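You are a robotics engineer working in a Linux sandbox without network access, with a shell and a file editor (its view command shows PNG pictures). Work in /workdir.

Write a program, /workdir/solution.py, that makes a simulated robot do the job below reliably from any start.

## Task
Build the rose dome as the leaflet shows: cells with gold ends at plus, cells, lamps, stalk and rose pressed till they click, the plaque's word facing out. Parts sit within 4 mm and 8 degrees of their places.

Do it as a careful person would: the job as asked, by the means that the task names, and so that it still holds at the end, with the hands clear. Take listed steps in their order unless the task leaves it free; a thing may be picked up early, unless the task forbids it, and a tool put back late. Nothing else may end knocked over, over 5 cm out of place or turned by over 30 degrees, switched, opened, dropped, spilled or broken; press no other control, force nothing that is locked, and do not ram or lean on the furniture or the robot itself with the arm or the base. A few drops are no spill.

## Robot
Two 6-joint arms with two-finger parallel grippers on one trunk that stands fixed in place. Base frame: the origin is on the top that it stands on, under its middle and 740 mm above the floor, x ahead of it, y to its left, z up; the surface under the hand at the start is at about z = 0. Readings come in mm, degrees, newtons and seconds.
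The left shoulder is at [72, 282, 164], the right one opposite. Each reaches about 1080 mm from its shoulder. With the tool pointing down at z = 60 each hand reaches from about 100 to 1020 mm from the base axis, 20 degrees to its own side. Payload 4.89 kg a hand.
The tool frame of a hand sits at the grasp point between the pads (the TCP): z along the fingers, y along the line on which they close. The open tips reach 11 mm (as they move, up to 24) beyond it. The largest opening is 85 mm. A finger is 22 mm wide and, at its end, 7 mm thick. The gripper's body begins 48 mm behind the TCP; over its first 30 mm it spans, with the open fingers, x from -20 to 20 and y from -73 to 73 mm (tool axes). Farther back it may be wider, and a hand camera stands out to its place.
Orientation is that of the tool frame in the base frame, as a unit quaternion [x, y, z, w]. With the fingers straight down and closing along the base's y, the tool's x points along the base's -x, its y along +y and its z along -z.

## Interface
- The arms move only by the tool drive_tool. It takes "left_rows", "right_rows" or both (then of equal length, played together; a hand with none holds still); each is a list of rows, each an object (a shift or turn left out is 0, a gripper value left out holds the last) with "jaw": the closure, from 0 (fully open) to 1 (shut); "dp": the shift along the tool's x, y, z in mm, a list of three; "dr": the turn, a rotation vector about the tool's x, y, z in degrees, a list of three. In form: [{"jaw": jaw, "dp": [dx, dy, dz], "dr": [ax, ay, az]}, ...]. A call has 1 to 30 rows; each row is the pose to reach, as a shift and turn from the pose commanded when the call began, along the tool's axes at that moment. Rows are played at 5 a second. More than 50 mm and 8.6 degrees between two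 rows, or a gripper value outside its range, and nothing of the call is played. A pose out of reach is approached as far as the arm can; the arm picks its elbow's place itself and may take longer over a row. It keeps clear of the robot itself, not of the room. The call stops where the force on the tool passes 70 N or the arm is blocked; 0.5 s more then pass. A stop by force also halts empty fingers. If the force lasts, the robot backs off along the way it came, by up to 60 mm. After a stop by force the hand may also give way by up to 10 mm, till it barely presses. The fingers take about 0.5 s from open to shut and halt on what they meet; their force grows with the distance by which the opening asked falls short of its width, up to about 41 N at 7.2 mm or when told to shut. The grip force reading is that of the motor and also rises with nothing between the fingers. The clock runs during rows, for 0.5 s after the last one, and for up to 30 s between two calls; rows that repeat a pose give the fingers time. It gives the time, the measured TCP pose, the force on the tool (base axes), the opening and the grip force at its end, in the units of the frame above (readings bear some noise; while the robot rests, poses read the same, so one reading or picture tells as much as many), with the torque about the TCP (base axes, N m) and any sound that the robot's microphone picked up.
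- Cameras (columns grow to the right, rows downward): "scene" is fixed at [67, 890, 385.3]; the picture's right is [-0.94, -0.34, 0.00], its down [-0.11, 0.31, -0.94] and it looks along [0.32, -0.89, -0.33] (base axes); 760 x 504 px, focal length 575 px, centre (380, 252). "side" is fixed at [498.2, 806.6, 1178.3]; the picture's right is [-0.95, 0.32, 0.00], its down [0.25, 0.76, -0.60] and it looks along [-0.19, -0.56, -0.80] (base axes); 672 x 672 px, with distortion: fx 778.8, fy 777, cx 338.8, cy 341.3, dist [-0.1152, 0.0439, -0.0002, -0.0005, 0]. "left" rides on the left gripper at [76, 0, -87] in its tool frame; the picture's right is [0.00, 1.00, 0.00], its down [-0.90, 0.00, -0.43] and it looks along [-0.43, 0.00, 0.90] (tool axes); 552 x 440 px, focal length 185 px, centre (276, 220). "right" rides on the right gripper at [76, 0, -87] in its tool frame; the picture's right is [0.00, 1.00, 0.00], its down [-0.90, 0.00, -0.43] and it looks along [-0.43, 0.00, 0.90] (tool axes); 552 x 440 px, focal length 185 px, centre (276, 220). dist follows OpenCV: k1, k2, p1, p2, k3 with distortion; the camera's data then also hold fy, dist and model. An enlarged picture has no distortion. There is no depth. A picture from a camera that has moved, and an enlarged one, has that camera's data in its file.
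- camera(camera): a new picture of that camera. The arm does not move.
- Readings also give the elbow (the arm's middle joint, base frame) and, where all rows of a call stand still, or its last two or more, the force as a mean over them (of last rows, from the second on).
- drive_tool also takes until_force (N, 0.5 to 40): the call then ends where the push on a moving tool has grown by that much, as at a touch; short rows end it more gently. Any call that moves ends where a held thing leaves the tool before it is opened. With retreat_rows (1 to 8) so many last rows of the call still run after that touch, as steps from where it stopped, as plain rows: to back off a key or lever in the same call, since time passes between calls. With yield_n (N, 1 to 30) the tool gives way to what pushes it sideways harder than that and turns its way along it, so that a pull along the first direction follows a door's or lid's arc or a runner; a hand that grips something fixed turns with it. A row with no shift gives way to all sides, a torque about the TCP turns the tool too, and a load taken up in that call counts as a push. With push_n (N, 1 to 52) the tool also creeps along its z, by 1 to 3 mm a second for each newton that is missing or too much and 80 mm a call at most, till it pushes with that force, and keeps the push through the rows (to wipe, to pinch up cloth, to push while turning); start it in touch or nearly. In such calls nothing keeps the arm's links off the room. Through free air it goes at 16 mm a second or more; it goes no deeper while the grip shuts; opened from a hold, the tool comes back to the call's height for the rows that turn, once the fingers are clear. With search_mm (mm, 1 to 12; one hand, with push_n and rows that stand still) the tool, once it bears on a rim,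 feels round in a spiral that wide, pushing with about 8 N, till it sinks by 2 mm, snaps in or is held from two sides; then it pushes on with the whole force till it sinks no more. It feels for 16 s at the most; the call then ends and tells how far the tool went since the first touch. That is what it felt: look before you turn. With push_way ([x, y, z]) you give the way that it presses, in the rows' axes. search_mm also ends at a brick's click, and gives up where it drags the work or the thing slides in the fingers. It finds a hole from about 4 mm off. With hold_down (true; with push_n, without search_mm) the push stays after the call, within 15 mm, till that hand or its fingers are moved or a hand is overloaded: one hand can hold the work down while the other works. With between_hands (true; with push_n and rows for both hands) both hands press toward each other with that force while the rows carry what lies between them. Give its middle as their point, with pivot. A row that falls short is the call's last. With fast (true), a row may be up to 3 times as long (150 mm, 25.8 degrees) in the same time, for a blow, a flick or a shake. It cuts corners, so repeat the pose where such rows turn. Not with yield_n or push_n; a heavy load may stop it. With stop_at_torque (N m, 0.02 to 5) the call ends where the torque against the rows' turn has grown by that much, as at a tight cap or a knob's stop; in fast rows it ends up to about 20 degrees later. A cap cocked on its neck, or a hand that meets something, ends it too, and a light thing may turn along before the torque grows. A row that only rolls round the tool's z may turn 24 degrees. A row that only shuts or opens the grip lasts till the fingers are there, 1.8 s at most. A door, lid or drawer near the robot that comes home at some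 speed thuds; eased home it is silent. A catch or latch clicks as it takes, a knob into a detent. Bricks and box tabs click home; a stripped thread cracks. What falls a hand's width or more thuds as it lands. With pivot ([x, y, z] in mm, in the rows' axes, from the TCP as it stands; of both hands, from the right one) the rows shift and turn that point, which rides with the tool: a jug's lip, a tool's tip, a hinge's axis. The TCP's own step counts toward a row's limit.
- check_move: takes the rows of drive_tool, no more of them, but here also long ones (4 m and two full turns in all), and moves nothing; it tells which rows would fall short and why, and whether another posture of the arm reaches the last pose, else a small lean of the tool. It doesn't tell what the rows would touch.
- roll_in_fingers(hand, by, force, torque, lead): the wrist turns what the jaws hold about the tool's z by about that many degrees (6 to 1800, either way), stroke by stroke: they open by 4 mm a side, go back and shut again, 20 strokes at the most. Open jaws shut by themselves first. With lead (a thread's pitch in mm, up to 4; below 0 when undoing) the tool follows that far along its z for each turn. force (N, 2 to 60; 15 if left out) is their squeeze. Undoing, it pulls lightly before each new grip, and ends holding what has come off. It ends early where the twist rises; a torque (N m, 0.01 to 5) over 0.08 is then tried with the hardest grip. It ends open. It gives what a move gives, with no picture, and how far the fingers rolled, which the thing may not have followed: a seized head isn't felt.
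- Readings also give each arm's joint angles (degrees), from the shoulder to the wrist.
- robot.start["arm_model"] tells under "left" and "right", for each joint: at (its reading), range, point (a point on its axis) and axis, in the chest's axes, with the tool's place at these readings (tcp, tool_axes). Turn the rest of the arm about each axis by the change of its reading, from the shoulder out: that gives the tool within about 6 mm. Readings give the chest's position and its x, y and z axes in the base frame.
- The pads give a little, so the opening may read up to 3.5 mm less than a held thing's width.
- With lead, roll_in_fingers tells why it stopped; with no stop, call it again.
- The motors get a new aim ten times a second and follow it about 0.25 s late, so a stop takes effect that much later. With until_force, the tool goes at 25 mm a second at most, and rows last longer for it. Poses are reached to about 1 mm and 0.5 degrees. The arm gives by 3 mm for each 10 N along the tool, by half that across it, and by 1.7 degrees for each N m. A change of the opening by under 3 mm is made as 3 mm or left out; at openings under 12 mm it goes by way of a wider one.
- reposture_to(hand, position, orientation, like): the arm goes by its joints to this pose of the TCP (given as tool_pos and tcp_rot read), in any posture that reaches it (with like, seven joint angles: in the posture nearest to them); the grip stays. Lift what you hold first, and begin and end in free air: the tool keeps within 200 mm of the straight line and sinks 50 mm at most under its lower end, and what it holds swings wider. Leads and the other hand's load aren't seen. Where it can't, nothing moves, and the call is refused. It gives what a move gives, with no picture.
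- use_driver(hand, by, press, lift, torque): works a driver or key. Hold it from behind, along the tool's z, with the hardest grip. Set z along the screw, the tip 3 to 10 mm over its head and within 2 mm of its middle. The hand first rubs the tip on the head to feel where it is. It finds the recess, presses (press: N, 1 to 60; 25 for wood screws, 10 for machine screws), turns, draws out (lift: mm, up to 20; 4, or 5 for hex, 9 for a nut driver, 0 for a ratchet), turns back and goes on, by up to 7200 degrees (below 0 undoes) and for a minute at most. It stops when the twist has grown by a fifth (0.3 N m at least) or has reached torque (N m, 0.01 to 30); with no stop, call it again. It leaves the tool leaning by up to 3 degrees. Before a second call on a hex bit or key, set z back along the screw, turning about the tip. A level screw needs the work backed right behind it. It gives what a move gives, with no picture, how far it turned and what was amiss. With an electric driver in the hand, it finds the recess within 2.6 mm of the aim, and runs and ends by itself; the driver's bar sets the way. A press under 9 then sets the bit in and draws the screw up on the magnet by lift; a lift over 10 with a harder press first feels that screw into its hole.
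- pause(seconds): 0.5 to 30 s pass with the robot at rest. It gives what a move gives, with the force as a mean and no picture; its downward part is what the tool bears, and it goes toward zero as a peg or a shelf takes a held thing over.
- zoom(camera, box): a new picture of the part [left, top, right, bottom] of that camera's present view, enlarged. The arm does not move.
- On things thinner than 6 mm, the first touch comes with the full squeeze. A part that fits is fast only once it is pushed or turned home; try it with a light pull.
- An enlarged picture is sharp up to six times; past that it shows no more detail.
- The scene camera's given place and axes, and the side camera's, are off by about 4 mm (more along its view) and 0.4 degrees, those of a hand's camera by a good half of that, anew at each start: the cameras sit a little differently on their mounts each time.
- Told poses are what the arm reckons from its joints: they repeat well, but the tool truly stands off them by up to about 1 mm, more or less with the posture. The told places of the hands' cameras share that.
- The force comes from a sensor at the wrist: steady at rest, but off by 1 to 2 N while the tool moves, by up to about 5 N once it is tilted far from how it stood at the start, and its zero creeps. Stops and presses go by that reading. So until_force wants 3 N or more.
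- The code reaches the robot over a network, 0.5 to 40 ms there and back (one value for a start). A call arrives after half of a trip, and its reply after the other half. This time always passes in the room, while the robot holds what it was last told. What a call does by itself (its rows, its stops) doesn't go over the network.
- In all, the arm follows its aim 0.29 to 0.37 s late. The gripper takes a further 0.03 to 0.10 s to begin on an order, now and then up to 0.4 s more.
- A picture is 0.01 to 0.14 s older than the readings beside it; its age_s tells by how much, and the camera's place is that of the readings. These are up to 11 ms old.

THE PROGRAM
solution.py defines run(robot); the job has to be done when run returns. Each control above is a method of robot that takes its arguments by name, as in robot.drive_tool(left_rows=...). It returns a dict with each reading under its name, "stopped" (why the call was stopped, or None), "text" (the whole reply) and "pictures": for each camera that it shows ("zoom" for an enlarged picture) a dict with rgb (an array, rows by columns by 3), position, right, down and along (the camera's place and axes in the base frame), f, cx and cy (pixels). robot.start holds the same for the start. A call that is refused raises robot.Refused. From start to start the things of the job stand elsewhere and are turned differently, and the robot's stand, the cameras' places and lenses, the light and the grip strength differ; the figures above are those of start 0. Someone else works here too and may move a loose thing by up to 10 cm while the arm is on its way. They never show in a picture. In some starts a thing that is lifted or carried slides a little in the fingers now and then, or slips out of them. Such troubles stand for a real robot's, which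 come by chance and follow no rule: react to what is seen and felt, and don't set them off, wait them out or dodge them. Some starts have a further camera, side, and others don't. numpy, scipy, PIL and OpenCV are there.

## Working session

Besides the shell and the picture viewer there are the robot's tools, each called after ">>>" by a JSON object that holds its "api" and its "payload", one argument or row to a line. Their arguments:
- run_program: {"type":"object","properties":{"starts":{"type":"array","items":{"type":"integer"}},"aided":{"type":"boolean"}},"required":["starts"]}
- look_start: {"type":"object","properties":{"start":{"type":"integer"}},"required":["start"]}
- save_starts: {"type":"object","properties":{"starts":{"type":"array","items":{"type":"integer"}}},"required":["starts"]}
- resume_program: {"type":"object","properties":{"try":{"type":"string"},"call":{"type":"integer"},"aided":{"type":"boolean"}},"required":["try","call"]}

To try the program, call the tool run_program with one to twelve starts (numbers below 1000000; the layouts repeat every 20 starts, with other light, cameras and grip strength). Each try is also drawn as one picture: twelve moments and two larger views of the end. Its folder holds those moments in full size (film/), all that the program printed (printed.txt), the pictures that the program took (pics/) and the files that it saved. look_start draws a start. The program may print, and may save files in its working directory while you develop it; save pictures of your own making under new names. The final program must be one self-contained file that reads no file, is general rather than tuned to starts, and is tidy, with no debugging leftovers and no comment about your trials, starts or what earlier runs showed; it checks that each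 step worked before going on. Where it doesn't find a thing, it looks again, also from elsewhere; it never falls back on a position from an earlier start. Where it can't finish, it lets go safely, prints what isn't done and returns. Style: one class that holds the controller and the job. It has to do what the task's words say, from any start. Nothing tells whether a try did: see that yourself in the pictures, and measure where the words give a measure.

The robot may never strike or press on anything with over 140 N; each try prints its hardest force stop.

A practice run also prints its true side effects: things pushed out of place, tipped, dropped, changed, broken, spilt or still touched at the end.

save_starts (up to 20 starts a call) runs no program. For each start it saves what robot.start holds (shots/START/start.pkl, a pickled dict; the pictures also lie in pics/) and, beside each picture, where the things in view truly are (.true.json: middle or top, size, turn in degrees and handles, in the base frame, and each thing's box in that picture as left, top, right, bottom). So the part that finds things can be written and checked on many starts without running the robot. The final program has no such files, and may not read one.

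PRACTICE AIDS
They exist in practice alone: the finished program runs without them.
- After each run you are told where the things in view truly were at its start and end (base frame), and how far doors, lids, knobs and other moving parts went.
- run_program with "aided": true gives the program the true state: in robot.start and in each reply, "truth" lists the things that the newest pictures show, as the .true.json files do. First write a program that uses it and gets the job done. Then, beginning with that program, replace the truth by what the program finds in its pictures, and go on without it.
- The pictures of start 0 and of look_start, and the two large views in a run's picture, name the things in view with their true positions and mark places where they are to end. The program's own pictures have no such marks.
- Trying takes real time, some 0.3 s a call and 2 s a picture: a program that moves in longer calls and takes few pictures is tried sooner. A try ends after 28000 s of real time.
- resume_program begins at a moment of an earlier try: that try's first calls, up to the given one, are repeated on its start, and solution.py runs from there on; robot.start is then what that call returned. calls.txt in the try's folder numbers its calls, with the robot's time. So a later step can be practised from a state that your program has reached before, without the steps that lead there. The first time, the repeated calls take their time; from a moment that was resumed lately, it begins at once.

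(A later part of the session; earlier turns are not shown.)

```bash
cd /workdir && cat src/d_look.py
```

```text
    # ------------------------------------------------------------ looking

    def zoom(self, hand, middle, half):
        """An enlarged picture round a line of sight; both are given as tangents."""
        lens = self.lens[hand]
        size = np.array(lens["rgb"].shape[1::-1])
        half = size * np.clip(half * lens["f"] / size[1], 1 / 12, 1 / 2)
        middle = np.clip(np.multiply(middle, lens["f"]) + (lens["cx"], lens["cy"]), half, size - half)
        corner = np.round(middle - half)
        box = np.concatenate([corner, np.minimum(corner + np.round(2 * half), size)])
        return self.robot.zoom(camera=hand, box=box.astype(int).tolist())["pictures"]["zoom"]

    def view_of(self, hand, picture, hiding=()):
        """The picture as a view, with the fingers and the hiding things masked out."""
        tool = self.measured(hand)
        masks = [(place(thing.pose, shape.points), shape.sign < 0) for thing in hiding if thing.kind is not DOME
                 for shape in thing.kind.shapes if shape.colour]
        masks += [(place(tool, piece), False) for piece in finger_solids(self.width(hand))]
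        return make_view(picture, self.gains[hand], tool @ self.mount[hand], masks)

    def look(self, hand, point, size, hiding=()):
        seen = place(inverse(self.measured(hand) @ self.mount[hand]), point)
        return self.view_of(hand, self.zoom(hand, seen[:2] / seen[2], size / 2 / seen[2]), hiding)

    def assembly(self, hand):
        """What hides parts of the base: the parts on it and the one in the hand."""
        held = self.held[hand]
        return self.fitted() + ([SimpleNamespace(kind=held.kind, pose=self.measured(hand) @ held.grip)] if held else [])

    def stand_off(self, hand, point, distance, elevation, azimuths):
        """Takes the camera to the first of the places that it can reach; returns that azimuth."""
        for azimuth in azimuths:
            pose = tool_down((0, 0, 0), azimuth, max(0, 72 - elevation))
            way = np.cos(np.radians(elevation)) * heading(azimuth) - np.sin(np.radians(elevation)) * Z
            pose = shift(point - distance * way - place(pose @ self.mount[hand])) @ pose
            opening = None if self.held[hand] else WIDEST
            if self.free(hand, pose, opening or self.width(hand)) and self.travel(hand, pose, opening):
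                return azimuth
        return None

    def look_around(self, hand, point, size, elevations, spacing=70, first=0, hiding=()):
        """Views of the point, one for each elevation; those of one elevation lie at least that far apart."""
        views, taken = [], []
        usual = bearing(point - self.arm[hand].foot) + first
        for elevation in elevations:
            azimuths = [usual + turned for turned in sorted(range(-150, 181, 30), key=abs)
                        if all(level != elevation or abs(wrap(usual + turned - other)) >= spacing for level, other in taken)]
            azimuth = self.stand_off(hand, point, max(180, 1.15 * size), elevation, azimuths)
            if azimuth is not None:
                taken.append((elevation, azimuth))
                views.append(self.look(hand, point, size, hiding))
        return views

    def overview(self, hand, spot=SURVEY_SPOTS[0]):
        """A sharp view of the hand's half of the table."""
        if not self.travel(hand, tool_down(np.multiply(spot, (1, SIDE[hand], 1))), None if self.held[hand] else WIDEST):
            raise RuntimeError("the %s hand finds no way up to look" % hand)
        picture = stitched([self.zoom(hand, (across, up), 0.34) for across in (-0.42, 0.42) for up in (-0.85, -0.18)])
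        self.gains[hand] = white_balance(picture["rgb"])
        return self.view_of(hand, picture, self.assembly(hand))

    def on_table(self, point):
        depth, along, _ = place(inverse(self.leaflet), point)
        in_reach = self.wall + 10 < point[1] < 700 and all(length((point - arm.foot)[:2]) > 110 for arm in self.arm.values())
        return in_reach and depth < (0 if abs(along) < LEAFLET.half[1] + 15 else LEAFLET.depth - 20)

    def update_things(self, hand, view):
        """Replaces what is known of the loose parts on the hand's half of the table by what the view shows."""
        board = self.boards[hand]
        board.pose = fit(board.kind, board.pose, [view], ON_TABLE)[0]
        self.find_base(view)
        own = lambda point: SIDE[hand] * point[1] > -40
        pool = [thing for thing in self.loose if not own(spot_of(thing))]
        self.loose = []
        for kind in PARTS:
            count = sum(step.kind is kind and not step.hand for step in self.steps)
            count -= sum(held is not None and held.kind is kind for held in self.held.values())
            found = detect(kind, [view], lambda point: own(point) and self.on_table(point), BOARD / 2) if count else []
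            for thing in found:
                spot = spot_of(thing)
                doubts = sum(name == kind.name and length(point - spot) < 20 for name, point in self.mistaken)
                doubts += any(distance_to(other, spot[None])[0] < -1 for other in self.loose)
                doubts += self.base is not None and length((spot - place(self.base.pose))[:2]) < 70
                thing.score *= 0.6 ** doubts
            known = sorted(found + [thing for thing in pool if thing.kind is kind], key=lambda thing: -thing.score)
            self.loose += [thing for thing in known if thing.score > (0.25 if kind is self.sought else SURE)][:count]

    def find_base(self, view):
        """Follows the base where the view shows it away from its known place."""
        if self.base:
            pose, support, _ = fit(BASE, self.base.pose, [view], ON_TABLE)
            if support > 0.45 and length(place(pose) - place(self.base.pose)) < 5:
                return
        found = detect(BASE, [view], self.on_table, BOARD / 2)
        if found and found[0].score > 0.35:
            self.base = found[0]
            self.base.pose[2, 3] = 0

    def survey(self, hand, spot=SURVEY_SPOTS[0]):
        self.park(OTHER[hand])
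        self.update_things(hand, self.overview(hand, spot))

    def find_wall(self):
        """Finds where the table's wood ends at the wall on the right."""
        view, ys = self.look("right", (400, -780, 0), 600), np.arange(-560, -1000, -5)
        lines = np.stack([cuboid((x,), ys, (0,)) for x in range(300, 600, 20)])
        wood = np.median(sample(field(view, "pine"), project(view, lines)), axis=0)
        self.wall = ys[np.argmax(np.cumsum(wood - 0.5))]

    def take_stock(self):
        """The first look at the table: wall, leaflet, boards, base and parts."""
        views = {hand: self.overview(hand) for hand in HANDS}
        self.find_wall()
        self.leaflet = locate(LEAFLET, views.values(), np.arange(400, 700, 6), np.arange(-250, 250, 6))
        for hand, view in views.items():
            pose = locate(BOARDS[hand], [view], np.arange(200, 500, 6), SIDE[hand] * np.arange(100, 500, 6))
            self.boards[hand] = SimpleNamespace(kind=BOARDS[hand], pose=pose)
            self.update_things(hand, view)
        for spot, hand in itertools.product(SURVEY_SPOTS[1:], HANDS):
            if self.base is None:
                self.survey(hand, spot)
        if self.base is None:
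            raise RuntimeError("the base is not to be seen")

    def calibrate(self, hand):
        """Learns how the hand's camera truly sits from views of the base; returns those views."""
        for spot in SURVEY_SPOTS:
            self.park(OTHER[hand])
            views = self.look_around(hand, place(self.base.pose, BASE.spot), 232, (90, 90, 60, 60), spacing=140, first=90)
            pose, support, error = fit(BASE, self.base.pose, views, ON_TABLE, (20, 14, 10, 7, 5, 3, 2, 1.2, 1.2), CAMERA_PLAY)
            if len(views) > 1 and support > 0.72:
                self.base.pose, self.mount[hand] = pose, self.mount[hand] @ error
                return views
            self.survey(hand, spot)
        raise RuntimeError("the %s camera gets no clear view of the base" % hand)

    def read_poles(self, view):
        """Turns each cell's seat so that the gold end lies at the mark that has a cross bar."""
        for step, bay in zip(self.steps, BAYS):
            bars = {side: brightness(view, self.base.pose, cuboid((12.8 * side,), bay + np.array([-3.6, -2.8, 2.8, 3.6]), (6.5,)))
                    for side in (1, -1)}
            step.seat = frame(place(step.seat), max(bars, key=lambda side: bars[side].mean()) * X, -Z)

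    def search_base(self, step):
        """Looks whether the step's part has fallen onto the base or sits loosely in its place."""
        kind, hand, middle = step.kind, hands_for(self.base)[0], place(self.base.pose)
        self.park(OTHER[hand])
        views = self.look_around(hand, middle + 28 * Z, 200, (90, 60, 60))
        barred = [spot_of(part) for part in self.fitted() if part.kind is kind]
        barred += [point for name, point in self.mistaken if name == kind.name]
        allowed = lambda point: length((point - middle)[:2]) < 100 and all(length((point - other)[:2]) > 10 for other in barred)
        pose, support, _ = fit(kind, raised(self.base.pose @ step.seat, 3), views, (3, 3, 3, 5, 5, 5))
        found = [SimpleNamespace(kind=kind, pose=pose, score=support)]
        for level, first in itertools.product((12, 28), range(len(views))):
            found += detect(kind, views[first:] + views[:first], allowed, level)
        found = [thing for thing in found if thing.score > SURE and allowed(spot_of(thing))]
        if found:
            self.loose = [thing for thing in self.loose if thing.kind is not kind] + [max(found, key=lambda thing: thing.score)]

    def examine(self, hand, thing):
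        """Measures the thing's pose from close by; tells whether it is there."""
        kind, spot = thing.kind, spot_of(thing)
        middle = place(thing.pose, (kind.skin.min(0) + kind.skin.max(0)) / 2)
        views = self.look_around(hand, middle, 1.3 * kind.size + 25, (90, 50, 50))
        pose, support = thing.pose, 0
        if len(views) > 1:
            level = place(thing.pose, kind.skin)[:, 2].min()
            others = detect(kind, views, lambda point: length(point - spot) < 25, level)
            fits = [fit(kind, other.pose, views, kind.spread) for other in (thing, *others)]
            pose, support = max(((pose, support * (place(pose, kind.skin)[:, 2].min() > -4)) for pose, support, _ in fits),
                                key=lambda result: result[1])
        if support < 0.5:
            self.mistaken.append((kind.name, spot))
            return False
        thing.pose = frame(place(pose), pose[:3, 2], -Z if abs(pose[2, 2]) < 0.9 else X) if kind.round else pose
        return True

    def face_word_out(self, hand, plaque):
        """Turns the plaque's frame so that its word faces -y."""
        letters = cuboid(np.linspace(-19, 19, 60), (0,), np.linspace(11, 17, 5))
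        marks = {}
        for spin in sorted(EITHER_WAY, key=lambda spin: -(plaque.pose @ turn(Z, spin))[0, 1]):
            pose = plaque.pose @ turn(Z, spin)
            azimuths = [bearing(pose[:3, 1]) + aside for aside in (0, 20, -20, 40, -40, 55, -55)]
            if any(self.stand_off(hand, spot_of(plaque), 180, elevation, azimuths) is not None for elevation in (45, 58, 68)):
                view = self.look(hand, spot_of(plaque), 80)
                pose = fit(PLAQUE, pose, [view], (1, 1, 1, 1, 1, 1))[0]
                marks[spin] = brightness(view, pose, letters - Y).std()
                if marks[spin] > WORD_CONTRAST:
                    break
        if not marks:
            raise RuntimeError("neither face of the plaque can be seen")
        spin = max(EITHER_WAY, key=lambda spin: marks.get(spin, WORD_CONTRAST))
        plaque.pose = plaque.pose @ turn(Z, spin)
```

```bash
cd /workdir && cat src/c_motion.py
```

```text
class RoseDomeBuilder:
    """The controller of the two arms and the job that they do. A step that fails raises RuntimeError."""

    def __init__(self, robot):
        self.robot = robot
        self.troubles = (RuntimeError, robot.Refused)
        self.reply = robot.start
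        self.arm = {hand: self.arm_geometry(hand) for hand in HANDS}
        self.aim = {hand: self.measured(hand) for hand in HANDS}
        self.lens = {hand: robot.start["pictures"][hand] for hand in HANDS}
        self.mount = {hand: inverse(self.aim[hand]) @ camera_pose(self.lens[hand]) for hand in HANDS}
        self.gains = {}
        self.clicked = False
        self.leaflet = None
        self.wall = -np.inf
        self.boards = {}
        self.base = None
        self.loose = []
        self.steps = [SimpleNamespace(kind=kind, seat=seat, begun=False, hand=None, done=False) for kind, seat in STEPS]
        self.held = {hand: None for hand in HANDS}
        self.sought = None
        self.mistaken = []
        self.tried = []
        self.failed_grasps = []

    # ------------------------------------------------------------ arms and obstacles

    def arm_geometry(self, hand):
        model = self.robot.start["arm_model"][hand]
        point, axis = np.array(model["point"]), np.array(model["axis"])
        across = axis[1]
        return SimpleNamespace(
            foot=point[0] + self.robot.start["chest position"],
            offset=(point[5] - point[0]) @ across,
            upper=length(np.cross(point[3] - point[1], across)),
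            fore=length(np.cross(point[4] - point[3], across)),
            wrist=abs((point[6] - point[5]) @ axis[5]),
            tool=abs((np.array(model["tcp"]) - point[5]) @ axis[6]),
            roll_limit=model["range"][6][1] - 4)

    def wrist_axes(self, hand, point, along):
        """Wrist centre, the axis that shoulder and elbow turn about, and the axis of the fifth joint."""
        arm = self.arm[hand]
        centre = point - arm.tool * along
        out = (centre - arm.foot)[:2]
        swing = np.degrees(np.arcsin(np.clip(arm.offset / length(out), -1, 1)))
        across = heading(bearing(out) - swing + 90)
        return centre, across, unit(np.cross(along, across))

    def outreach(self, hand, pose):
        """The level way from the arm's foot to its wrist."""
        return (place(drawn_back(pose, self.arm[hand].tool)) - self.arm[hand].foot) * (1, 1, 0)

    def roll_of(self, hand, pose):
        fifth = self.wrist_axes(hand, pose[:3, 3], pose[:3, 2])[2]
        return np.degrees(np.arctan2(-fifth @ pose[:3, 1], -fifth @ pose[:3, 0]))

    def rolled(self, hand, point, along, roll):
        return frame(point, along, -self.wrist_axes(hand, point, along)[2]) @ turn(Z, -roll)

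    def arm_spheres(self, hand, pose, opening):
        """Spheres that cover the arm behind the fingers, or None where the arm can't take the pose."""
        arm = self.arm[hand]
        centre, across, fifth = self.wrist_axes(hand, pose[:3, 3], pose[:3, 2])
        knuckle = centre - arm.wrist * fifth
        wrist = knuckle - arm.offset * across
        span = wrist - arm.foot
        far = length(span)
        if (not 150 < far < arm.upper + arm.fore - 8 or span @ np.cross(across, Z) < 60
                or abs(across @ pose[:3, 2]) > 0.93 or abs(self.roll_of(hand, pose)) > arm.roll_limit):
            return None
        ahead = (arm.upper ** 2 - arm.fore ** 2 + far ** 2) / (2 * far)
        elbow = arm.foot + unit(span) * ahead + unit(np.cross(span, across)) * np.sqrt(arm.upper ** 2 - ahead ** 2)
        links = np.vstack([np.linspace(a, b, n) for a, b, n in (
            (elbow, wrist, 8), (wrist, knuckle, 3), (knuckle, centre, 3), (centre, place(pose, -150 * Z), 3))])
        return np.vstack([np.column_stack([links, np.full(len(links), 58.0)]), moved_spheres(pose, gripper_spheres(opening))])

    def fitted(self):
        """The parts that a hand has put on the base."""
        return [SimpleNamespace(kind=step.kind, pose=self.base.pose @ step.seat) for step in self.steps if step.hand]

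    def things(self):
        """The kind and pose of all that is known to stand on the table."""
        return [*self.boards.values(), *self.loose, *self.fitted()] + ([self.base] if self.base else [])

    def gaps(self, point, ignore=None):
        """How far the points are from the table, the leaflet, the walls and the known things."""
        gap = np.minimum(point[:, 2], point[:, 1] - self.wall)
        if self.leaflet is not None:
            up_slope, along, out = place(inverse(self.leaflet @ LEAFLET.face), point).T
            sheet = np.maximum.reduce([out, abs(along) - LEAFLET.half[1], point[:, 2] - LEAFLET.height])
            gap = np.minimum.reduce([gap, sheet, LEAFLET.depth - place(inverse(self.leaflet), point)[:, 0]])
        for thing in self.things():
            if thing is not ignore:
                gap = np.minimum(gap, distance_to(thing, point))
        return gap

    def clearance(self, spheres, ignore=None):
        return (self.gaps(spheres[:, :3], ignore) - spheres[:, 3]).min()

    def arm_clear(self, hand, pose, opening, margin=3.0, ignore=None):
        spheres = self.arm_spheres(hand, pose, opening)
        return spheres is not None and self.clearance(spheres, ignore) > margin

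    def free(self, hand, pose, opening, margin=10.0):
        """Whether the arm, the fingers and what they hold are all in free air."""
        spheres = finger_spheres(opening)
        if self.held[hand]:
            skin = place(self.held[hand].grip, self.held[hand].kind.skin)
            spheres = np.vstack([spheres, np.column_stack([skin, np.full(len(skin), 2.0)])])
        return self.arm_clear(hand, pose, opening, margin) and self.clearance(moved_spheres(pose, spheres)) > margin

    # ------------------------------------------------------------ motion

    def measured(self, hand):
        pose = shift(self.reply[hand + "_tool_pos"])
        pose[:3, :3] = Rotation.from_quat(self.reply[hand + "_tcp_rot"]).as_matrix()
        return pose

    def width(self, hand):
        return self.reply[hand + "_width"]

    def push(self, hand):
        return self.reply[hand + "_contact_force"][2]

    def rows(self, hand, poses):
        """The poses as rows whose turns run on smoothly, also past half a turn."""
        rows, last = [], np.zeros(3)
        for pose in poses:
            move, spin = twist(inverse(self.aim[hand]) @ pose)
            last = min((spin, spin - 360 * unit(spin)), key=lambda way: length(way - last))
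            rows.append({"dp": move.tolist(), "dr": last.tolist()})
        return rows

    def drive(self, hand, poses, opening=None, until_force=None):
        """Plays the poses; tells whether a touch ended the move."""
        options = {"until_force": until_force} if until_force else {}
        jaw = {} if opening is None else {"jaw": float(np.clip(1 - opening / WIDEST, 0, 1))}
        for first in range(0, len(poses), 25):
            start, chunk = self.aim[hand], poses[first:first + 25]
            self.reply = self.robot.drive_tool(**{hand + "_rows": [{**row, **jaw} for row in self.rows(hand, chunk)]}, **options)
            self.clicked |= "snap" in str(self.reply.get("heard", ""))
            stop = self.reply["stopped"] or ("out of reach" if "out of reach" in self.reply["text"] else None)
            if stop and "lies on the row" in stop:
                way = unit(place(chunk[-1]) - place(start))
                self.aim[hand] = shift(way * ((place(self.measured(hand)) - place(start)) @ way)) @ start
                return True
            self.aim[hand] = self.measured(hand) if stop else chunk[-1]
            if self.reply["stopped"] or apart(self.aim[hand], chunk[-1]) > 2.5:
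                raise RuntimeError("the %s hand was stopped: %s" % (hand, stop))
        return False

    def move(self, hand, goal, step=20.0, **options):
        return self.drive(hand, between(self.aim[hand], goal, step) + [goal], **options)

    def anchor(self, hand):
        """Reckons the next moves from where the tool is measured to be, so that small errors don't add up."""
        self.aim[hand] = shift(place(self.measured(hand)) - place(self.aim[hand])) @ self.aim[hand]

    def set_opening(self, hand, opening):
        self.drive(hand, [self.aim[hand]] * 4, opening=opening)

    def crossing(self, hand, start, goal):
        """Poses that swing round the arm's foot and keep the last joint inside its range."""
        foot = self.arm[hand].foot * (1, 1, 0)
        ends = np.array([[length((place(pose) - foot)[:2]), bearing(place(pose) - foot), pose[2, 3],
                          self.roll_of(hand, pose), *pose[:3, 2]] for pose in (start, goal)])

        def pose_at(share):
            radius, swing, height, roll, *along = ends[0] + share * (ends[1] - ends[0])
            return self.rolled(hand, foot + radius * heading(swing) + height * Z, unit(along), roll)

        knots = [pose_at(share) for share in np.linspace(0, 1, 9)]
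        legs = [twist(inverse(a) @ b) for a, b in zip(knots, knots[1:])]
        count = int(np.ceil(8 * max(max(length(move) / 30, length(spin) / 7) for move, spin in legs) + 1e-6))
        return [pose_at(k / count) for k in range(1, count + 1)]

    def routes(self, hand, start, goal, opening):
        """Ways through free air, the lowest first: up, across and down."""
        lowest = min(start[2, 3], goal[2, 3])
        for height in np.arange(lowest, max(start[2, 3], goal[2, 3], 400) + 30, 30):
            up, over = (raised(end, max(0, height - end[2, 3])) for end in (start, goal))
            across = self.crossing(hand, up, over)
            if all(self.free(hand, pose, opening) for pose in across[:-1]):
                yield (between(start, up, 30) if height > start[2, 3] else []) + across + between(over, goal, 30)

    def route(self, hand, goal, opening, then=()):
        """A way to the goal from which the further poses are in reach too, or None."""
        start, leads = self.aim[hand], [[]]
        if length(self.outreach(hand, start)) < CRAMPED:
            lead = between(start, shift(60 * unit(self.outreach(hand, start))) @ start, 20)
            leads += [lead] if all(self.free(hand, pose, opening, 4) for pose in lead) else []
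        for lead in leads:
            for route in itertools.islice(self.routes(hand, (lead or [start])[-1], goal, opening), 0, 7, 3):
                rows = self.rows(hand, lead[-1:] + thinned(route, 16) + list(then))
                if "every row is in reach" in self.robot.check_move(**{hand + "_rows": rows})["text"]:
                    return lead + route
        return None

    def travel(self, hand, goal, opening=None):
        """Goes to the goal through free air; tells whether there was a way."""
        if apart(self.aim[hand], goal) < 1.5 and opening is None:
            return True
        route = self.route(hand, goal, max(self.width(hand), opening or 0))
        if route is not None:
            self.drive(hand, route + [goal] * 2, opening=opening)
            if length(place(self.measured(hand)) - place(goal)) > 4:
                self.aim[hand] = self.measured(hand)
                self.move(hand, goal)
            self.anchor(hand)
        return route is not None

    def park(self, hand):
        return self.travel(hand, tool_down(np.multiply(PARKING_SPOT, (1, SIDE[hand], 1))))
```

```bash
cd /workdir && cat src/b_vision.py
```

```text
# ---------------------------------------------------------------- pictures

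def ramp(value, low, high):
    return np.clip((value - low) / (high - low), 0, 1)


# Each colour field rises by about 1 on entering that colour. u = log(R/G), v = log(G/B), b = log(brightness).
FIELDS = {
    "blue": lambda u, v, b: ramp(-u - v, -0.2, 0.55),
    "green": lambda u, v, b: ramp(0.3 * v - u, -0.08, 0.25),
    "brass": lambda u, v, b: ramp(v - np.maximum(0, u - 0.42), 0.25, 0.6) * ramp(u, -0.14, -0.06),
    "red": lambda u, v, b: np.maximum(ramp(u - v, 0.35, 1.0), ramp(b - 0.4 * u, 3.3, 2.7)),
    "walnut": lambda u, v, b: 2.0 * np.clip(u - v, -0.1, 0.3) - 0.7 * b,
    "redwood": lambda u, v, b: ramp(u - v, 0.06, 0.2),
    "pine": lambda u, v, b: ramp(u + v, 0.15, 0.4),
    "white": lambda u, v, b: b - 2.0 * np.clip(u + v, 0.0, 0.5),
    "dark": lambda u, v, b: -1.3 * b,
    "light": lambda u, v, b: 1.3 * b,
}
TABLE_TINT = np.array([1.185, 1.0, 0.78])


def camera_pose(picture):
    return frame(picture["position"], picture["along"], picture["right"])


def white_balance(rgb):
    """Gains that give the wood, which fills most of an overview, its usual tint."""
    pixels = rgb[::5, ::5].reshape(-1, 3) + 1.0
    pixels = pixels[(pixels.max(1) < 245) & (pixels.sum(1) > np.percentile(pixels.sum(1), 25))]
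    return TABLE_TINT / np.median(pixels / pixels[:, 1:2], axis=0)


def stitched(tiles):
    """One picture from equally enlarged parts of one camera's view."""
    cx, cy = (max(tile[key] for tile in tiles) for key in ("cx", "cy"))
    height, width = tiles[0]["rgb"].shape[:2]
    size = (width + int(max(cx - tile["cx"] for tile in tiles)), height + int(max(cy - tile["cy"] for tile in tiles)))
    rgb = np.zeros((size[1], size[0], 3), np.uint8)
    for tile in tiles:
        offset = np.float32([[1, 0, cx - tile["cx"]], [0, 1, cy - tile["cy"]]])
        rgb = cv2.warpAffine(tile["rgb"], offset, size, rgb, cv2.INTER_LINEAR, cv2.BORDER_TRANSPARENT)
    return dict(tiles[0], rgb=rgb, cx=cx, cy=cy)


def make_view(picture, gains, camera, masks=()):
    """A picture as colour coordinates, with its camera's pose. masks: (points, is a gap) of what hides parts of it."""
    red, green, blue = np.log(cv2.GaussianBlur(picture["rgb"].astype(np.float32), (0, 0), 1.0) * np.float32(gains) + 10).T
    view = SimpleNamespace(colour=((red - green).T, (green - blue).T, ((red + green + blue) / 3).T), fields={},
                           camera=camera, f=picture["f"], centre=np.array([picture["cx"], picture["cy"]]) - 0.5,
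                           free=np.ones(red.T.shape, np.uint8))
    for points, gap in masks:
        cv2.fillConvexPoly(view.free, cv2.convexHull(project(view, points).astype(np.int32)), int(gap))
    return view


def field(view, colour):
    if colour not in view.fields:
        view.fields[colour] = np.ascontiguousarray(FIELDS[colour](*view.colour), np.float32)
    return view.fields[colour]


def project(view, points):
    seen = place(inverse(view.camera), points)
    return view.centre + view.f * seen[..., :2] / np.maximum(seen[..., 2:], 1.0)


def sight(view, pixels):
    flat = (np.asarray(pixels, float) - view.centre) / view.f
    return np.concatenate([flat, np.ones_like(flat[..., :1])], -1) @ view.camera[:3, :3].T


def on_level(view, pixels, height):
    way = sight(view, pixels)
    return place(view.camera) + way * (height - view.camera[2, 3]) / np.minimum(way[..., 2:], -1e-3)


def sample(image, pixels):
    pixels = np.asarray(pixels, np.float32)
    grid = pixels.reshape(-1, pixels.shape[-2], 2)
    return cv2.remap(image, grid, None, cv2.INTER_LINEAR, borderMode=cv2.BORDER_REPLICATE).reshape(pixels.shape[:-1])


def in_sight(view, pixels):
    inside = ((pixels > 2) & (pixels < np.array(view.free.shape[::-1]) - 3)).all(-1)
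    return inside & (sample(view.free, pixels) > 0)


# ---------------------------------------------------------------- fitting models to pictures

def contour(kind, pose, view):
    """Points of the model's visible outlines: (shape, point, pixel, outward normal) for each shape."""
    eye = place(inverse(pose), place(view.camera))
    hulls = []
    for shape in kind.shapes:
        pixels = project(view, place(pose, shape.points))
        order = cv2.convexHull(pixels.astype(np.float32), returnPoints=False)[:, 0]
        corners = pixels[order]
        sides = np.roll(corners, -1, 0) - corners
        hulls.append((shape.points[order], corners, sides, unit(sides[:, ::-1] * (1, -1))))
    for shape, (points, corners, sides, normals) in zip(kind.shapes, hulls):
        if shape.colour is None or (shape.flat and eye[2] < points[0, 2]):
            continue
        run = np.concatenate([[0], np.cumsum(length(sides))])
        at = (np.arange(shape.count) + 0.5) * run[-1] / shape.count
        side = np.minimum(np.searchsorted(run, at, "right") - 1, len(sides) - 1)
        share = ((at - run[side]) / np.maximum(length(sides[side]), 1e-6))[:, None]
        local = points[side] * (1 - share) + np.roll(points, -1, 0)[side] * share
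        pixels = project(view, place(pose, local))
        shown = in_sight(view, pixels)
        for other, (_, rim, _, outward) in zip(kind.shapes, hulls):
            if other is not shape and not other.flat:
                inside = (pixels @ outward.T - (rim * outward).sum(1)).max(1) < 1.5
                nearer = (eye[2] - local[:, 2]) * (other.points[:, 2].mean() - local[:, 2]) > 0
                shown &= ~(inside & (nearer | (other.colour == shape.colour and not shape.flat)))
        if shown.any():
            yield shape, place(pose, local[shown]), pixels[shown], normals[side][shown]


def falls(shape, view, lines):
    """How sharply the shape's colour ends along lines of pixels. Green before green shows by its shading alone."""
    fall = lambda profile: (profile[:, :-4] + profile[:, 1:-3] - profile[:, 3:-1] - profile[:, 4:]) / 2
    profile = shape.sign * sample(field(view, shape.colour), lines)
    if shape.colour != "green":
        return fall(profile)
    shading = 0.4 * np.tanh(2.5 * abs(fall(sample(field(view, "light"), lines))))
    return np.maximum(fall(profile), shading * np.minimum(profile[:, :-4], profile[:, 4:]))


def edges(kind, pose, view, span):
    """Looks for the model's edges within the span. Rows: point, normal of the edge's plane, gap, weight, found."""
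    rows = [np.zeros((0, 9))]
    for shape, points, pixels, normals in contour(kind, pose, view):
        size = place(inverse(view.camera), points)[:, 2] / view.f
        half = int(np.clip(span / size.mean(), 4, 18)) + 3
        step = max(1.0, span / size.mean() / 18)
        offsets = np.arange(-half, half + 1) * step
        fall = falls(shape, view, pixels[:, None] + offsets[:, None] * normals[:, None])
        best = 1 + np.argmax(fall[:, 1:-1] * np.exp(-0.5 * (offsets[3:-3] / offsets[-3]) ** 2), axis=1)
        before, peak, after = (fall[np.arange(len(best)), best + k] for k in (-1, 0, 1))
        fine = np.clip((after - before) / np.maximum(2 * (2 * peak - before - after), 1e-6), -1, 1)
        found = pixels + (offsets[2:-2][best] + fine * step)[:, None] * normals
        plane = unit(np.cross(sight(view, found + normals[:, ::-1] * (-1, 1)), sight(view, found)))
        gap = -((points - place(view.camera)) * plane).sum(1)
        strength = ramp(peak, 0.06, 0.3) * (peak >= np.maximum(before, after))
        noise = np.hypot(shape.slack, size)
        rows.append(np.column_stack([points, plane, gap, 1 / noise, strength]))
    return np.vstack(rows)


def fit(kind, seed, views, spread, spans=(8, 5, 3, 2, 1.2), mount=None):
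    """Fits the model's pose to the views. spread: how far each of the six coordinates may stray from the seed.

    With mount (the like for the camera), the cameras' common error is fitted too and the views are corrected.
    Returns the pose, the share of the outline that the pictures bear out, and the cameras' correction.
    """
    pose, correction, rows = seed, np.eye(4), np.zeros((0, 9))
    stiffness = 1 / np.square(np.concatenate([spread, mount or ()]))
    moved = np.zeros(len(stiffness))
    for span in spans:
        middle = place(pose, kind.spot)
        matches = [edges(kind, pose, view, span) for view in views]
        rows = np.vstack(matches)
        if len(rows) < 12:
            return pose, 0.0, correction
        point, plane, gap, weight, strength = rows[:, :3], rows[:, 3:6], rows[:, 6], rows[:, 7], rows[:, 8]
        slopes = np.hstack([plane, np.radians(np.cross(point - middle, plane))])
        if mount:
            slopes = np.hstack([slopes, np.vstack([
                -np.hstack([m[:, 3:6] @ v.camera[:3, :3],
                            np.radians(np.cross(m[:, :3] - place(v.camera), m[:, 3:6])) @ v.camera[:3, :3]])
                for m, v in zip(matches, views)])])
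        change = np.zeros(len(moved))
        for scale in span * np.array([0.8, 0.5, 0.3, 0.2, 0.15]):
            miss = (gap - slopes @ change) / np.hypot(scale, 1 / weight)
            trust = 0.2 * strength * weight ** 2 / (1 + miss ** 2) ** 2
            change = np.linalg.solve(slopes.T * trust @ slopes + np.diag(stiffness), slopes.T * trust @ gap - stiffness * moved)
        moved += change
        pose = shift(middle + change[:3]) @ turn(change[3:6]) @ shift(-middle) @ pose
        if mount:
            nudge = shift(change[6:9]) @ turn(change[9:])
            correction = correction @ nudge
            for view in views:
                view.camera = view.camera @ nudge
        rows[:, 6] -= slopes @ change
    return pose, float(np.mean(rows[:, 8] * np.exp(-0.125 * (rows[:, 6] * rows[:, 7]) ** 2))), correction


def blobs(kind, view):
    """Outlines of the patches that stand out in the part's colour."""
    size = view.camera[2, 3] / view.f
    box = lambda mm: np.ones((int(mm / size) | 1,) * 2, np.uint8)
    relief = cv2.morphologyEx(field(view, kind.colour), cv2.MORPH_TOPHAT, box(kind.breadth))
    for contrast in kind.contrasts:
        mask = cv2.morphologyEx((relief > contrast).astype(np.uint8) & view.free, cv2.MORPH_CLOSE, box(kind.bridge))
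        for outline in cv2.findContours(mask, cv2.RETR_LIST, cv2.CHAIN_APPROX_NONE)[0]:
            if len(outline) > 12 and cv2.contourArea(outline, oriented=True) < 0:
                yield outline


def overlap(kind, pose, view, outline):
    """How well the pieces that give the part its colour cover the outlined patch."""
    model, seen = np.zeros((2,) + view.free.shape, np.uint8)
    for index in kind.marked:
        hull = cv2.convexHull(np.round(project(view, place(pose, kind.shapes[index].points))).astype(np.int32))
        cv2.fillConvexPoly(model, hull, 1)
    cv2.drawContours(seen, [outline], 0, 1, -1)
    return np.count_nonzero(model & seen) / max(np.count_nonzero((model | seen) & view.free), 1)


def seeds(kind, view, outline, level):
    """The poses at rest in which the part could make the outlined patch."""
    moments = cv2.moments(outline)
    if moments["m00"] < 8:
        return
    pixel = np.array([moments["m10"], moments["m01"]]) / moments["m00"]
    for attitude, height, yaws in kind.rests:
        spot = on_level(view, pixel, height + level)
        way = sight(view, pixel)
        area = moments["m00"] * (length(spot - place(view.camera)) / view.f) ** 2 / length(way) ** 3
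        if kind.area[0] < area < kind.area[1]:
            flat = on_level(view, outline[:, 0], spot[2])[:, :2]
            long = bearing(np.linalg.eigh(np.cov(flat.T))[1][:, 1])
            for yaw in yaws:
                yield shift(spot) @ turn(Z, long + yaw) @ attitude @ shift(-np.array(kind.spot))


def detect(kind, views, allowed, level):
    """The things of this kind that the views show lying at about that level, the surest first."""
    found = []
    for outline in blobs(kind, views[0]):
        spread = kind.spread if len(views) > 1 else np.minimum(kind.spread, (20, 20, 3, 6, 6, 40))
        rate = lambda result: (result[1] * overlap(kind, result[0], views[0], outline) ** 0.5, result[0])
        rough = [rate(fit(kind, seed, views, spread, (12, 8, 4)))
                 for seed in seeds(kind, views[0], outline, level) if allowed(place(seed, kind.spot))]
        rough.sort(key=lambda entry: -entry[0])
        fine = [rate(fit(kind, pose, views, spread, (4, 3, 2, 1.2))) for _, pose in rough[:3]]
        found += [max(fine, key=lambda entry: entry[0])] if fine else []
    things = []
    for score, pose in sorted(found, key=lambda entry: -entry[0]):
        if all(length(place(pose, kind.spot) - place(other.pose, kind.spot)) > 10 for other in things):
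            things.append(SimpleNamespace(kind=kind, pose=pose, score=score))
    return things


def locate(panel, views, xs, ys):
    """Searches the table for a large rectangular panel that faces the robot."""
    around = np.linspace(-1, 1, 12)
    ring = np.vstack([cuboid(around, (-1, 1), (0,)), cuboid((-1, 1), around, (0,))])
    grid = cuboid(xs, ys, (0,))[:, None]
    best = (-np.inf, None)
    for yaw in range(-30, 31, 3):
        rims = [grid + place(turn(Z, yaw) @ panel.face, ring * (np.append(panel.half, 0) + rim)) for rim in (-5, 5)]
        score = np.zeros(len(grid))
        for view in views:
            inner, outer = (project(view, rim) for rim in rims)
            step = sample(field(view, panel.colour), inner) - sample(field(view, panel.colour), outer)
            score += (np.clip(step, -0.4, 0.4) * (in_sight(view, inner) & in_sight(view, outer))).sum(1)
        if score.max() > best[0]:
            best = (score.max(), shift(grid[score.argmax(), 0]) @ turn(Z, yaw))
    return best[1]


def brightness(view, pose, points):
    return sample(field(view, "light"), project(view, place(pose, points))[None])[0]
```

```bash
cd /workdir && cat dev/x_debug.py dev/x_drop.py dev/l.sh dev/ed.py dev/js.py dev/pk.py; cat /tmp/t2.py
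```

```text
# ======== development only ========
import time as _time, pickle as _pickle, traceback as _tb
np.set_printoptions(precision=1, suppress=True, linewidth=200)
_print = print
_LOG = open("log.txt", "w")
def log(*a):
    _print(*[round(float(x), 2) if isinstance(x, (float, np.floating)) else x for x in a], file=_LOG, flush=True)
TAGS = {"base": "dome base", "cell": "battery cell", "lamp": "lamp plug", "deck": "moss deck", "stalk": "rose stalk", "collar": "rose leaf collar", "rose": "velvet rose head", "plaque": "brass plaque", "dome": "clear dome"}
CENTRE = {"base": (0, -13.5, 15), "cell": (0, 0, 0), "lamp": (0, 0, 14.5), "deck": (0, 0, 9), "stalk": (0, 0, 38), "collar": (0, 0, 8.5), "rose": (0, 0, 26.5), "plaque": (0, 0, 14), "dome": (0, 0, 80)}
_STATE = SimpleNamespace(truth=[], n=0, b=None, tag="", depth=0, quiet=0)
class Spy:
    def __init__(s, robot): s._r = robot; s.start = robot.start; s.Refused = robot.Refused
    def __getattr__(s, name):
        f = getattr(s._r, name)
        def g(**k):
            r = f(**k); _STATE.n += 1
            if r.get("truth"): _STATE.truth = r["truth"]
            if name == "drive_tool":
                h = "left" if "left_rows" in k else "right"
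                if _STATE.depth or r["stopped"] or r.get("heard"):
                    log("    #%d" % _STATE.n, h[0], np.array(r[h + "_tool_pos"]), "F", np.array(r[h + "_contact_force"]), "w", r[h + "_width"], r[h + "_finger_force"], r.get("heard") or "", "TOUCH" if "lies on the row" in (r["stopped"] or "") else (r["stopped"] or "")[:150])
                if len(r["text"].split("\n")[0]) > 0 and not r["stopped"] and "commanded" in r["text"]: log("    TEXT", r["text"][:300])
            if name == "check_move" and "every row is in reach" not in r["text"]: log("    check:", r["text"][:5], r["text"].split("(", 1)[-1][:75].replace("\n", " "))
            return r
        return g
def versus(kind, pose):
    c = place(pose, CENTRE.get(kind.name, (0, 0, 0)))
    T = [t for t in _STATE.truth if t["name"] == TAGS.get(kind.name)]
    tilt = angle_between(pose[:3, 2], Z)
    if not T: return "%s tilt %.1f" % (c, tilt)
    t = min(T, key=lambda t: length(np.array(t["centre"]) - c))
    yaw = "" if kind.round else " dyaw %.1f" % wrap(bearing(pose[:3, 0]) - t["yaw"], 180 if kind in (DECK, COLLAR) else 360)
    return "%s err %s tilt %.1f/%s%s" % (c, c - t["centre"], tilt, t["tilt"], yaw)
_make_view, _fit = make_view, fit
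def make_view(picture, *a):
    v = _make_view(picture, *a); v.rgb = picture["rgb"]; return v
def draw(name, kind, pose, views):
    ims = []
    for v in views:
        im = v.rgb.copy(); im[v.free == 0] = im[v.free == 0] * 0.75 + (0, 0, 50)
        for sh, pt, px, n in contour(kind, pose, v):
            for q in px: cv2.circle(im, tuple(np.round(q * 8).astype(int).tolist()), 9, (255, 0, 255), -1, cv2.LINE_AA, 3)
        ims.append(cv2.copyMakeBorder(im, 0, max(0, 450 - im.shape[0]), 0, 0, 0)[:450])
    cv2.imwrite("v%04d_%s_%s.jpg" % (_STATE.n, name, kind.name), np.hstack(ims)[..., ::-1])
_view_of = RoseDomeBuilder.view_of
def _v(self, hand, *a, **k):
    v = _view_of(self, hand, *a, **k); v.tool = self.measured(hand); v.hand = hand; return v
RoseDomeBuilder.view_of = _v
def fit(kind, seed, views, *a, **k):
    import sys
    out = _fit(kind, seed, views, *a, **k)
    who = sys._getframe(1).f_code.co_name
    if who == "<genexpr>": who = sys._getframe(2).f_code.co_name
    if who in vars(RoseDomeBuilder) and who not in ("update_things", "find_base"):
        pose, move = out[0], twist(inverse(seed) @ out[0])
        if who == "check_grip":
            move = (place(pose, kind.spot) - place(seed, kind.spot), twist(pose @ inverse(seed))[1]); pose = views[0].tool @ pose
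        log("  #%d" % _STATE.n, who, kind.name, "sup", out[1], "moved", move[0], move[1], versus(kind, pose))
        draw(who, kind, out[0], views)
        if KEEP and who in KEEP:
            _pickle.dump(dict(hand=views[0].hand, kind=kind.name, seed=seed, pose=out[0], truth=_STATE.truth, views=[dict(rgb=cv2.imencode(".png", v.rgb)[1], free=cv2.imencode(".png", v.free)[1], camera=v.camera, f=v.f, centre=v.centre, tool=v.tool) for v in views], gains=_STATE.b.gains, widths={h: _STATE.b.width(h) for h in HANDS}), open("k%04d_%s_%s.pkl" % (_STATE.n, who, kind.name), "wb"))
    return out
KEEP = ("check_grip", "refit_base", "pick", "face_word_out", "examine", "in_place", "search_base")
def _wrap(name, loud=False, show=lambda r: ""):
    if not hasattr(RoseDomeBuilder, name): return
    f = getattr(RoseDomeBuilder, name)
    def g(self, *a, **k):
        if name != "direct_grasp" or not _STATE.quiet: log("#%d t%.0f r%.0f" % (_STATE.n, self.reply["time"], _time.time() - _STATE.t0), name, *[x if isinstance(x, (str, int)) else getattr(getattr(x, "kind", x), "name", "") for x in a])
        _STATE.depth += loud; _STATE.quiet += name == "set_down"
        try:
            r = f(self, *a, **k)
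        except RuntimeError as e:
            log("  !!", name, e); raise
        finally:
            _STATE.depth -= loud; _STATE.quiet -= name == "set_down"
        if show(r): log("  ->", show(r))
        return r
    setattr(RoseDomeBuilder, name, g)
for _n in ("calibrate", "fetch", "secure", "recover", "set_down", "search_base"): _wrap(_n)
for _n in ("pick", "insert", "leave", "let_go", "press_from_above"): _wrap(_n, True)
_wrap("direct_grasp", show=lambda g: g and "price %.1f open %s tilt %.0f az %.0f" % (g.price, g.opening, angle_between(g.tool[:3, 2], -Z), bearing(-g.tool[:3, 0])))
_wrap("update_things", show=lambda r: " ".join("%s%s%.2f" % (t.kind.name, np.round(spot_of(t)).astype(int), t.score) for t in _STATE.b.loose))
_wrap("find_wall", show=lambda r: "wall %d" % _STATE.b.wall)
_press = RoseDomeBuilder.press_in
def _p(self, hand, seat):
    off = lambda: place(self.measured(hand) @ self.held[hand].grip) - place(self.base.pose @ seat)
    h0 = off()[2]; r = _press(self, hand, seat)
    log("  went_in", self.held[hand].kind.name, "touch", h0, "end", off(), "F", self.push(hand), "click" if self.clicked else "", r); return r
RoseDomeBuilder.press_in = _p
_tap = RoseDomeBuilder.tap_in
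def _f(self, hand, goal, *a):
    n = _STATE.n; r = _tap(self, hand, goal, *a)
    log("  taps", self.held[hand].kind.name, (_STATE.n - n) // 2, place(self.measured(hand)) - place(goal), r); return r
RoseDomeBuilder.tap_in = _f
_update = RoseDomeBuilder.update_things
def _u(self, hand, view):
    _update(self, hand, view)
    im = view.rgb.copy()
    for t in self.loose + ([self.base] if self.base else []):
        q = project(view, spot_of(t)); cv2.putText(im, "%s %.2f" % (t.kind.name, t.score), tuple(np.clip(q + 8, -2000, 2000).astype(int).tolist()), 0, 0.5, (255, 0, 255), 1)
    cv2.imwrite("s%04d_%s.jpg" % (_STATE.n, hand), im[..., ::-1])
RoseDomeBuilder.update_things = _u
def report(b):
    log("  FINAL", [s.kind.name for s in b.steps if not s.done])
def run(robot):
    _STATE.t0 = _time.time(); _STATE.truth = robot.start.get("truth") or []
    b = _STATE.b = RoseDomeBuilder(Spy(robot))
    try: b.build()
    except BaseException:
        log(_tb.format_exc()); print(_tb.format_exc()[-300:])
    if _STATE.truth: report(b)
    log("END #%d t%.0f r%.0f cpu%.0f" % (_STATE.n, b.reply["time"], _time.time() - _STATE.t0, _time.process_time()))
# ======== development only: parts are let fall on purpose, to practise the recovery ========
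import os as _os
_N = int(_os.getcwd().split("start")[-1])
_MODES = ("hover", "overhead", "lift", "carry", "rim")
_DROP = SimpleNamespace(step=None, mode=None)
ATTEMPTS = 7
def _tell(b, kind, what):
    b.robot.camera(camera="scene"); T = list(_STATE.truth)
    for c in HANDS:
        b.robot.camera(camera=c); T += _STATE.truth
    seen = {(tuple(t["centre"]), t["tilt"], t["yaw"]) for t in T if t["name"] == TAGS[kind.name]}
    log("  @@", what, kind.name, ["%s r%.0f tilt %s" % (place(inverse(b.base.pose), c), length(place(inverse(b.base.pose), c)[:2]), tilt) for c, tilt, _ in seen])
def _drop(b, hand, poses=None, first=0):
    kind = b.held[hand].kind; mode, _DROP.mode = _DROP.mode, None
    poses = poses or [b.aim[hand]] * 4
    jaw = float(np.clip(1 - (b.width(hand) + 14) / WIDEST, 0, 1))
    rows = [dict(r, jaw=jaw) if i >= first else r for i, r in enumerate(b.rows(hand, poses))]
    b.reply = b.robot.drive_tool(**{hand + "_rows": rows}); b.aim[hand] = b.measured(hand)
    b.robot.pause(seconds=3); b.held[hand] = None
    _tell(b, kind, "DROP " + mode)
    raise RuntimeError("let fall on purpose: " + kind.name)
_co = RoseDomeBuilder.carry_out
def _c(self, step):
    i = next(k for k, s in enumerate(self.steps) if s is step)
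    _DROP.mode = PLAN(i, step.kind.name)
    try: _co(self, step); log("  @@ ok", step.kind.name)
    except RuntimeError as e:
        log("  @@ FAILED", e); _tell(self, step.kind, "left")
        if step.kind in (DECK, STALK): raise
RoseDomeBuilder.carry_out = _c
_hv = RoseDomeBuilder.hover
def _h(self, hand, seat):
    held = self.held[hand]
    if _DROP.mode == "lift": _drop(self, hand)
    if _DROP.mode in ("carry", "overhead"):
        way = self.placing(hand, held.kind, held.grip, self.base.pose @ seat)
        route = self.route(hand, raised(way.poses[0], OVERHEAD), self.width(hand))
        if route and _DROP.mode == "carry" and len(route) > 7:
            n = len(route) // 2
            if n > 3: self.drive(hand, route[:n - 3])
            _drop(self, hand, route[max(0, n - 3):n + 3], 2)
        if route: self.drive(hand, route + [route[-1]]); _drop(self, hand)
    way = _hv(self, hand, seat)
    if _DROP.mode == "hover": self.move(hand, shift(2, 2, 0) @ self.aim[hand]); _drop(self, hand)
    if _DROP.mode == "rim":
        self.move(hand, shift(2.5, 2.5, 0) @ raised(way.tool, held.kind.entry + 5), step=5, until_force=4); _drop(self, hand)
    return way
RoseDomeBuilder.hover = _h
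PLAN = lambda i, name: _MODES[(i + _N) % 5]
print = lambda *a: log("  PRINT", *[str(x)[:110] for x in a])
#!/bin/bash
# brief log: l.sh run [pattern-to-drop]
grep -v -E "^    (#|check)|^  -> [a-z]+\[|update_things${2:+|$2}" /workdir/runs/$1*/log.txt | cut -c1-170
def sub(p,*pairs):
    p='/workdir/'+(p if '/' in p else 'src/'+p);s=open(p).read()
    for a,b in zip(pairs[::2],pairs[1::2]):
        assert s.count(a)==1,(p,a,s.count(a))
        s=s.replace(a,b)
    open(p,'w').write(s)
import sys,glob,cv2,os
sys.path.insert(0,'/workdir/dev')
from sheet import sheet
# js.py cols scale patterns...
cols,scale=int(sys.argv[1]),float(sys.argv[2])
fs=sorted(f for p in sys.argv[3:] for f in glob.glob(p))
ims=[];labs=[]
for f in fs:
    im=cv2.imread(f)[...,::-1]
    n=max(1,round(im.shape[1]/552))
    w=im.shape[1]//n
    for k in range(n): ims.append(im[:,k*w:(k+1)*w]);labs.append((os.path.dirname(f).split('start')[-1]+' ' if '/' in f else '')+os.path.basename(f)[1:-4])
sheet(ims,'/tmp/a.png',cols,scale,labs)
import pickle,glob,sys
exec(''.join(open('/workdir/src/'+f).read() for f in ('a_head.py','b_vision.py','b_parts.py')))
np.set_printoptions(precision=1,suppress=True,linewidth=200)
KINDS={k.name:k for k in (BASE,*PARTS)}
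TAGS = {"base": "dome base", "cell": "battery cell", "lamp": "lamp plug", "deck": "moss deck", "stalk": "rose stalk", "collar": "rose leaf collar", "rose": "velvet rose head", "plaque": "brass plaque", "dome": "clear dome"}
import re,functools
@functools.lru_cache(None)
def _hands(run): return {int(m[1]):m[2] for m in re.finditer(r'#(\d+) ([lr]) \[',open(run+'/log.txt').read())}
def hand_of(f):
    run,n=f.rsplit('/k',1);H=_hands(run);n=int(n[:4])
    k=min([k for k in H if k>n],default=max(H)) if 'examine' in f or 'face' in f else max(k for k in H if k<n)
    return {'l':'left','r':'right'}[H[k]]
CENTRE = {"base": (0, -13.5, 15), "cell": (0, 0, 0), "lamp": (0, 0, 14.5), "deck": (0, 0, 9), "stalk": (0, 0, 38), "collar": (0, 0, 8.5), "rose": (0, 0, 26.5), "plaque": (0, 0, 14), "dome": (0, 0, 80)}
def true_of(d,pose):
    c=place(pose,CENTRE[d.kind]);T=[t for t in d.truth if t['name']==TAGS[d.kind]]
    if not T: return None,None
    t=min(T,key=lambda t:length(c-t['centre']));return t,c-t['centre']
def load(f):
    d=pickle.load(open(f,'rb'));hand=d.get('hand') or hand_of(f);V=[]
    for v in d['views']:
        rgb=cv2.imdecode(v['rgb'],1);g=d['gains'][hand]
        w=make_view(dict(rgb=rgb,f=v['f'],cx=v['centre'][0]+.5,cy=v['centre'][1]+.5),g,v['camera'].copy());w.free=cv2.imdecode(v['free'],0);w.rgb=rgb;w.tool=v['tool'];V.append(w)
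    d['V']=V;d['K']=KINDS[d['kind']];return SimpleNamespace(**d)
exec(open('/workdir/dev/ov.py').read())
exec(open('/workdir/src/c_motion.py').read())
import pickle
st=pickle.load(open(sorted(glob.glob('/workdir/shots/*/start.pkl'))[0],'rb'))
b=RoseDomeBuilder(SimpleNamespace(start=st,Refused=Exception))
P=pics('041_start61')
for d in P:
    n=int(d['file'].split('/')[-1].split('_')[0])
    tool=camera_pose(d)@inverse(b.mount['right'])
    if length(place(tool)-(126,-207,38))<260 and n>400:
        s=b.arm_spheres('right',tool,85)
        print(n,place(tool),tool[:3,2]*10,'elbow',None if s is None else s[0,:3],'wrist',None if s is None else s[7,:3])
print(b.arm['right'])
```

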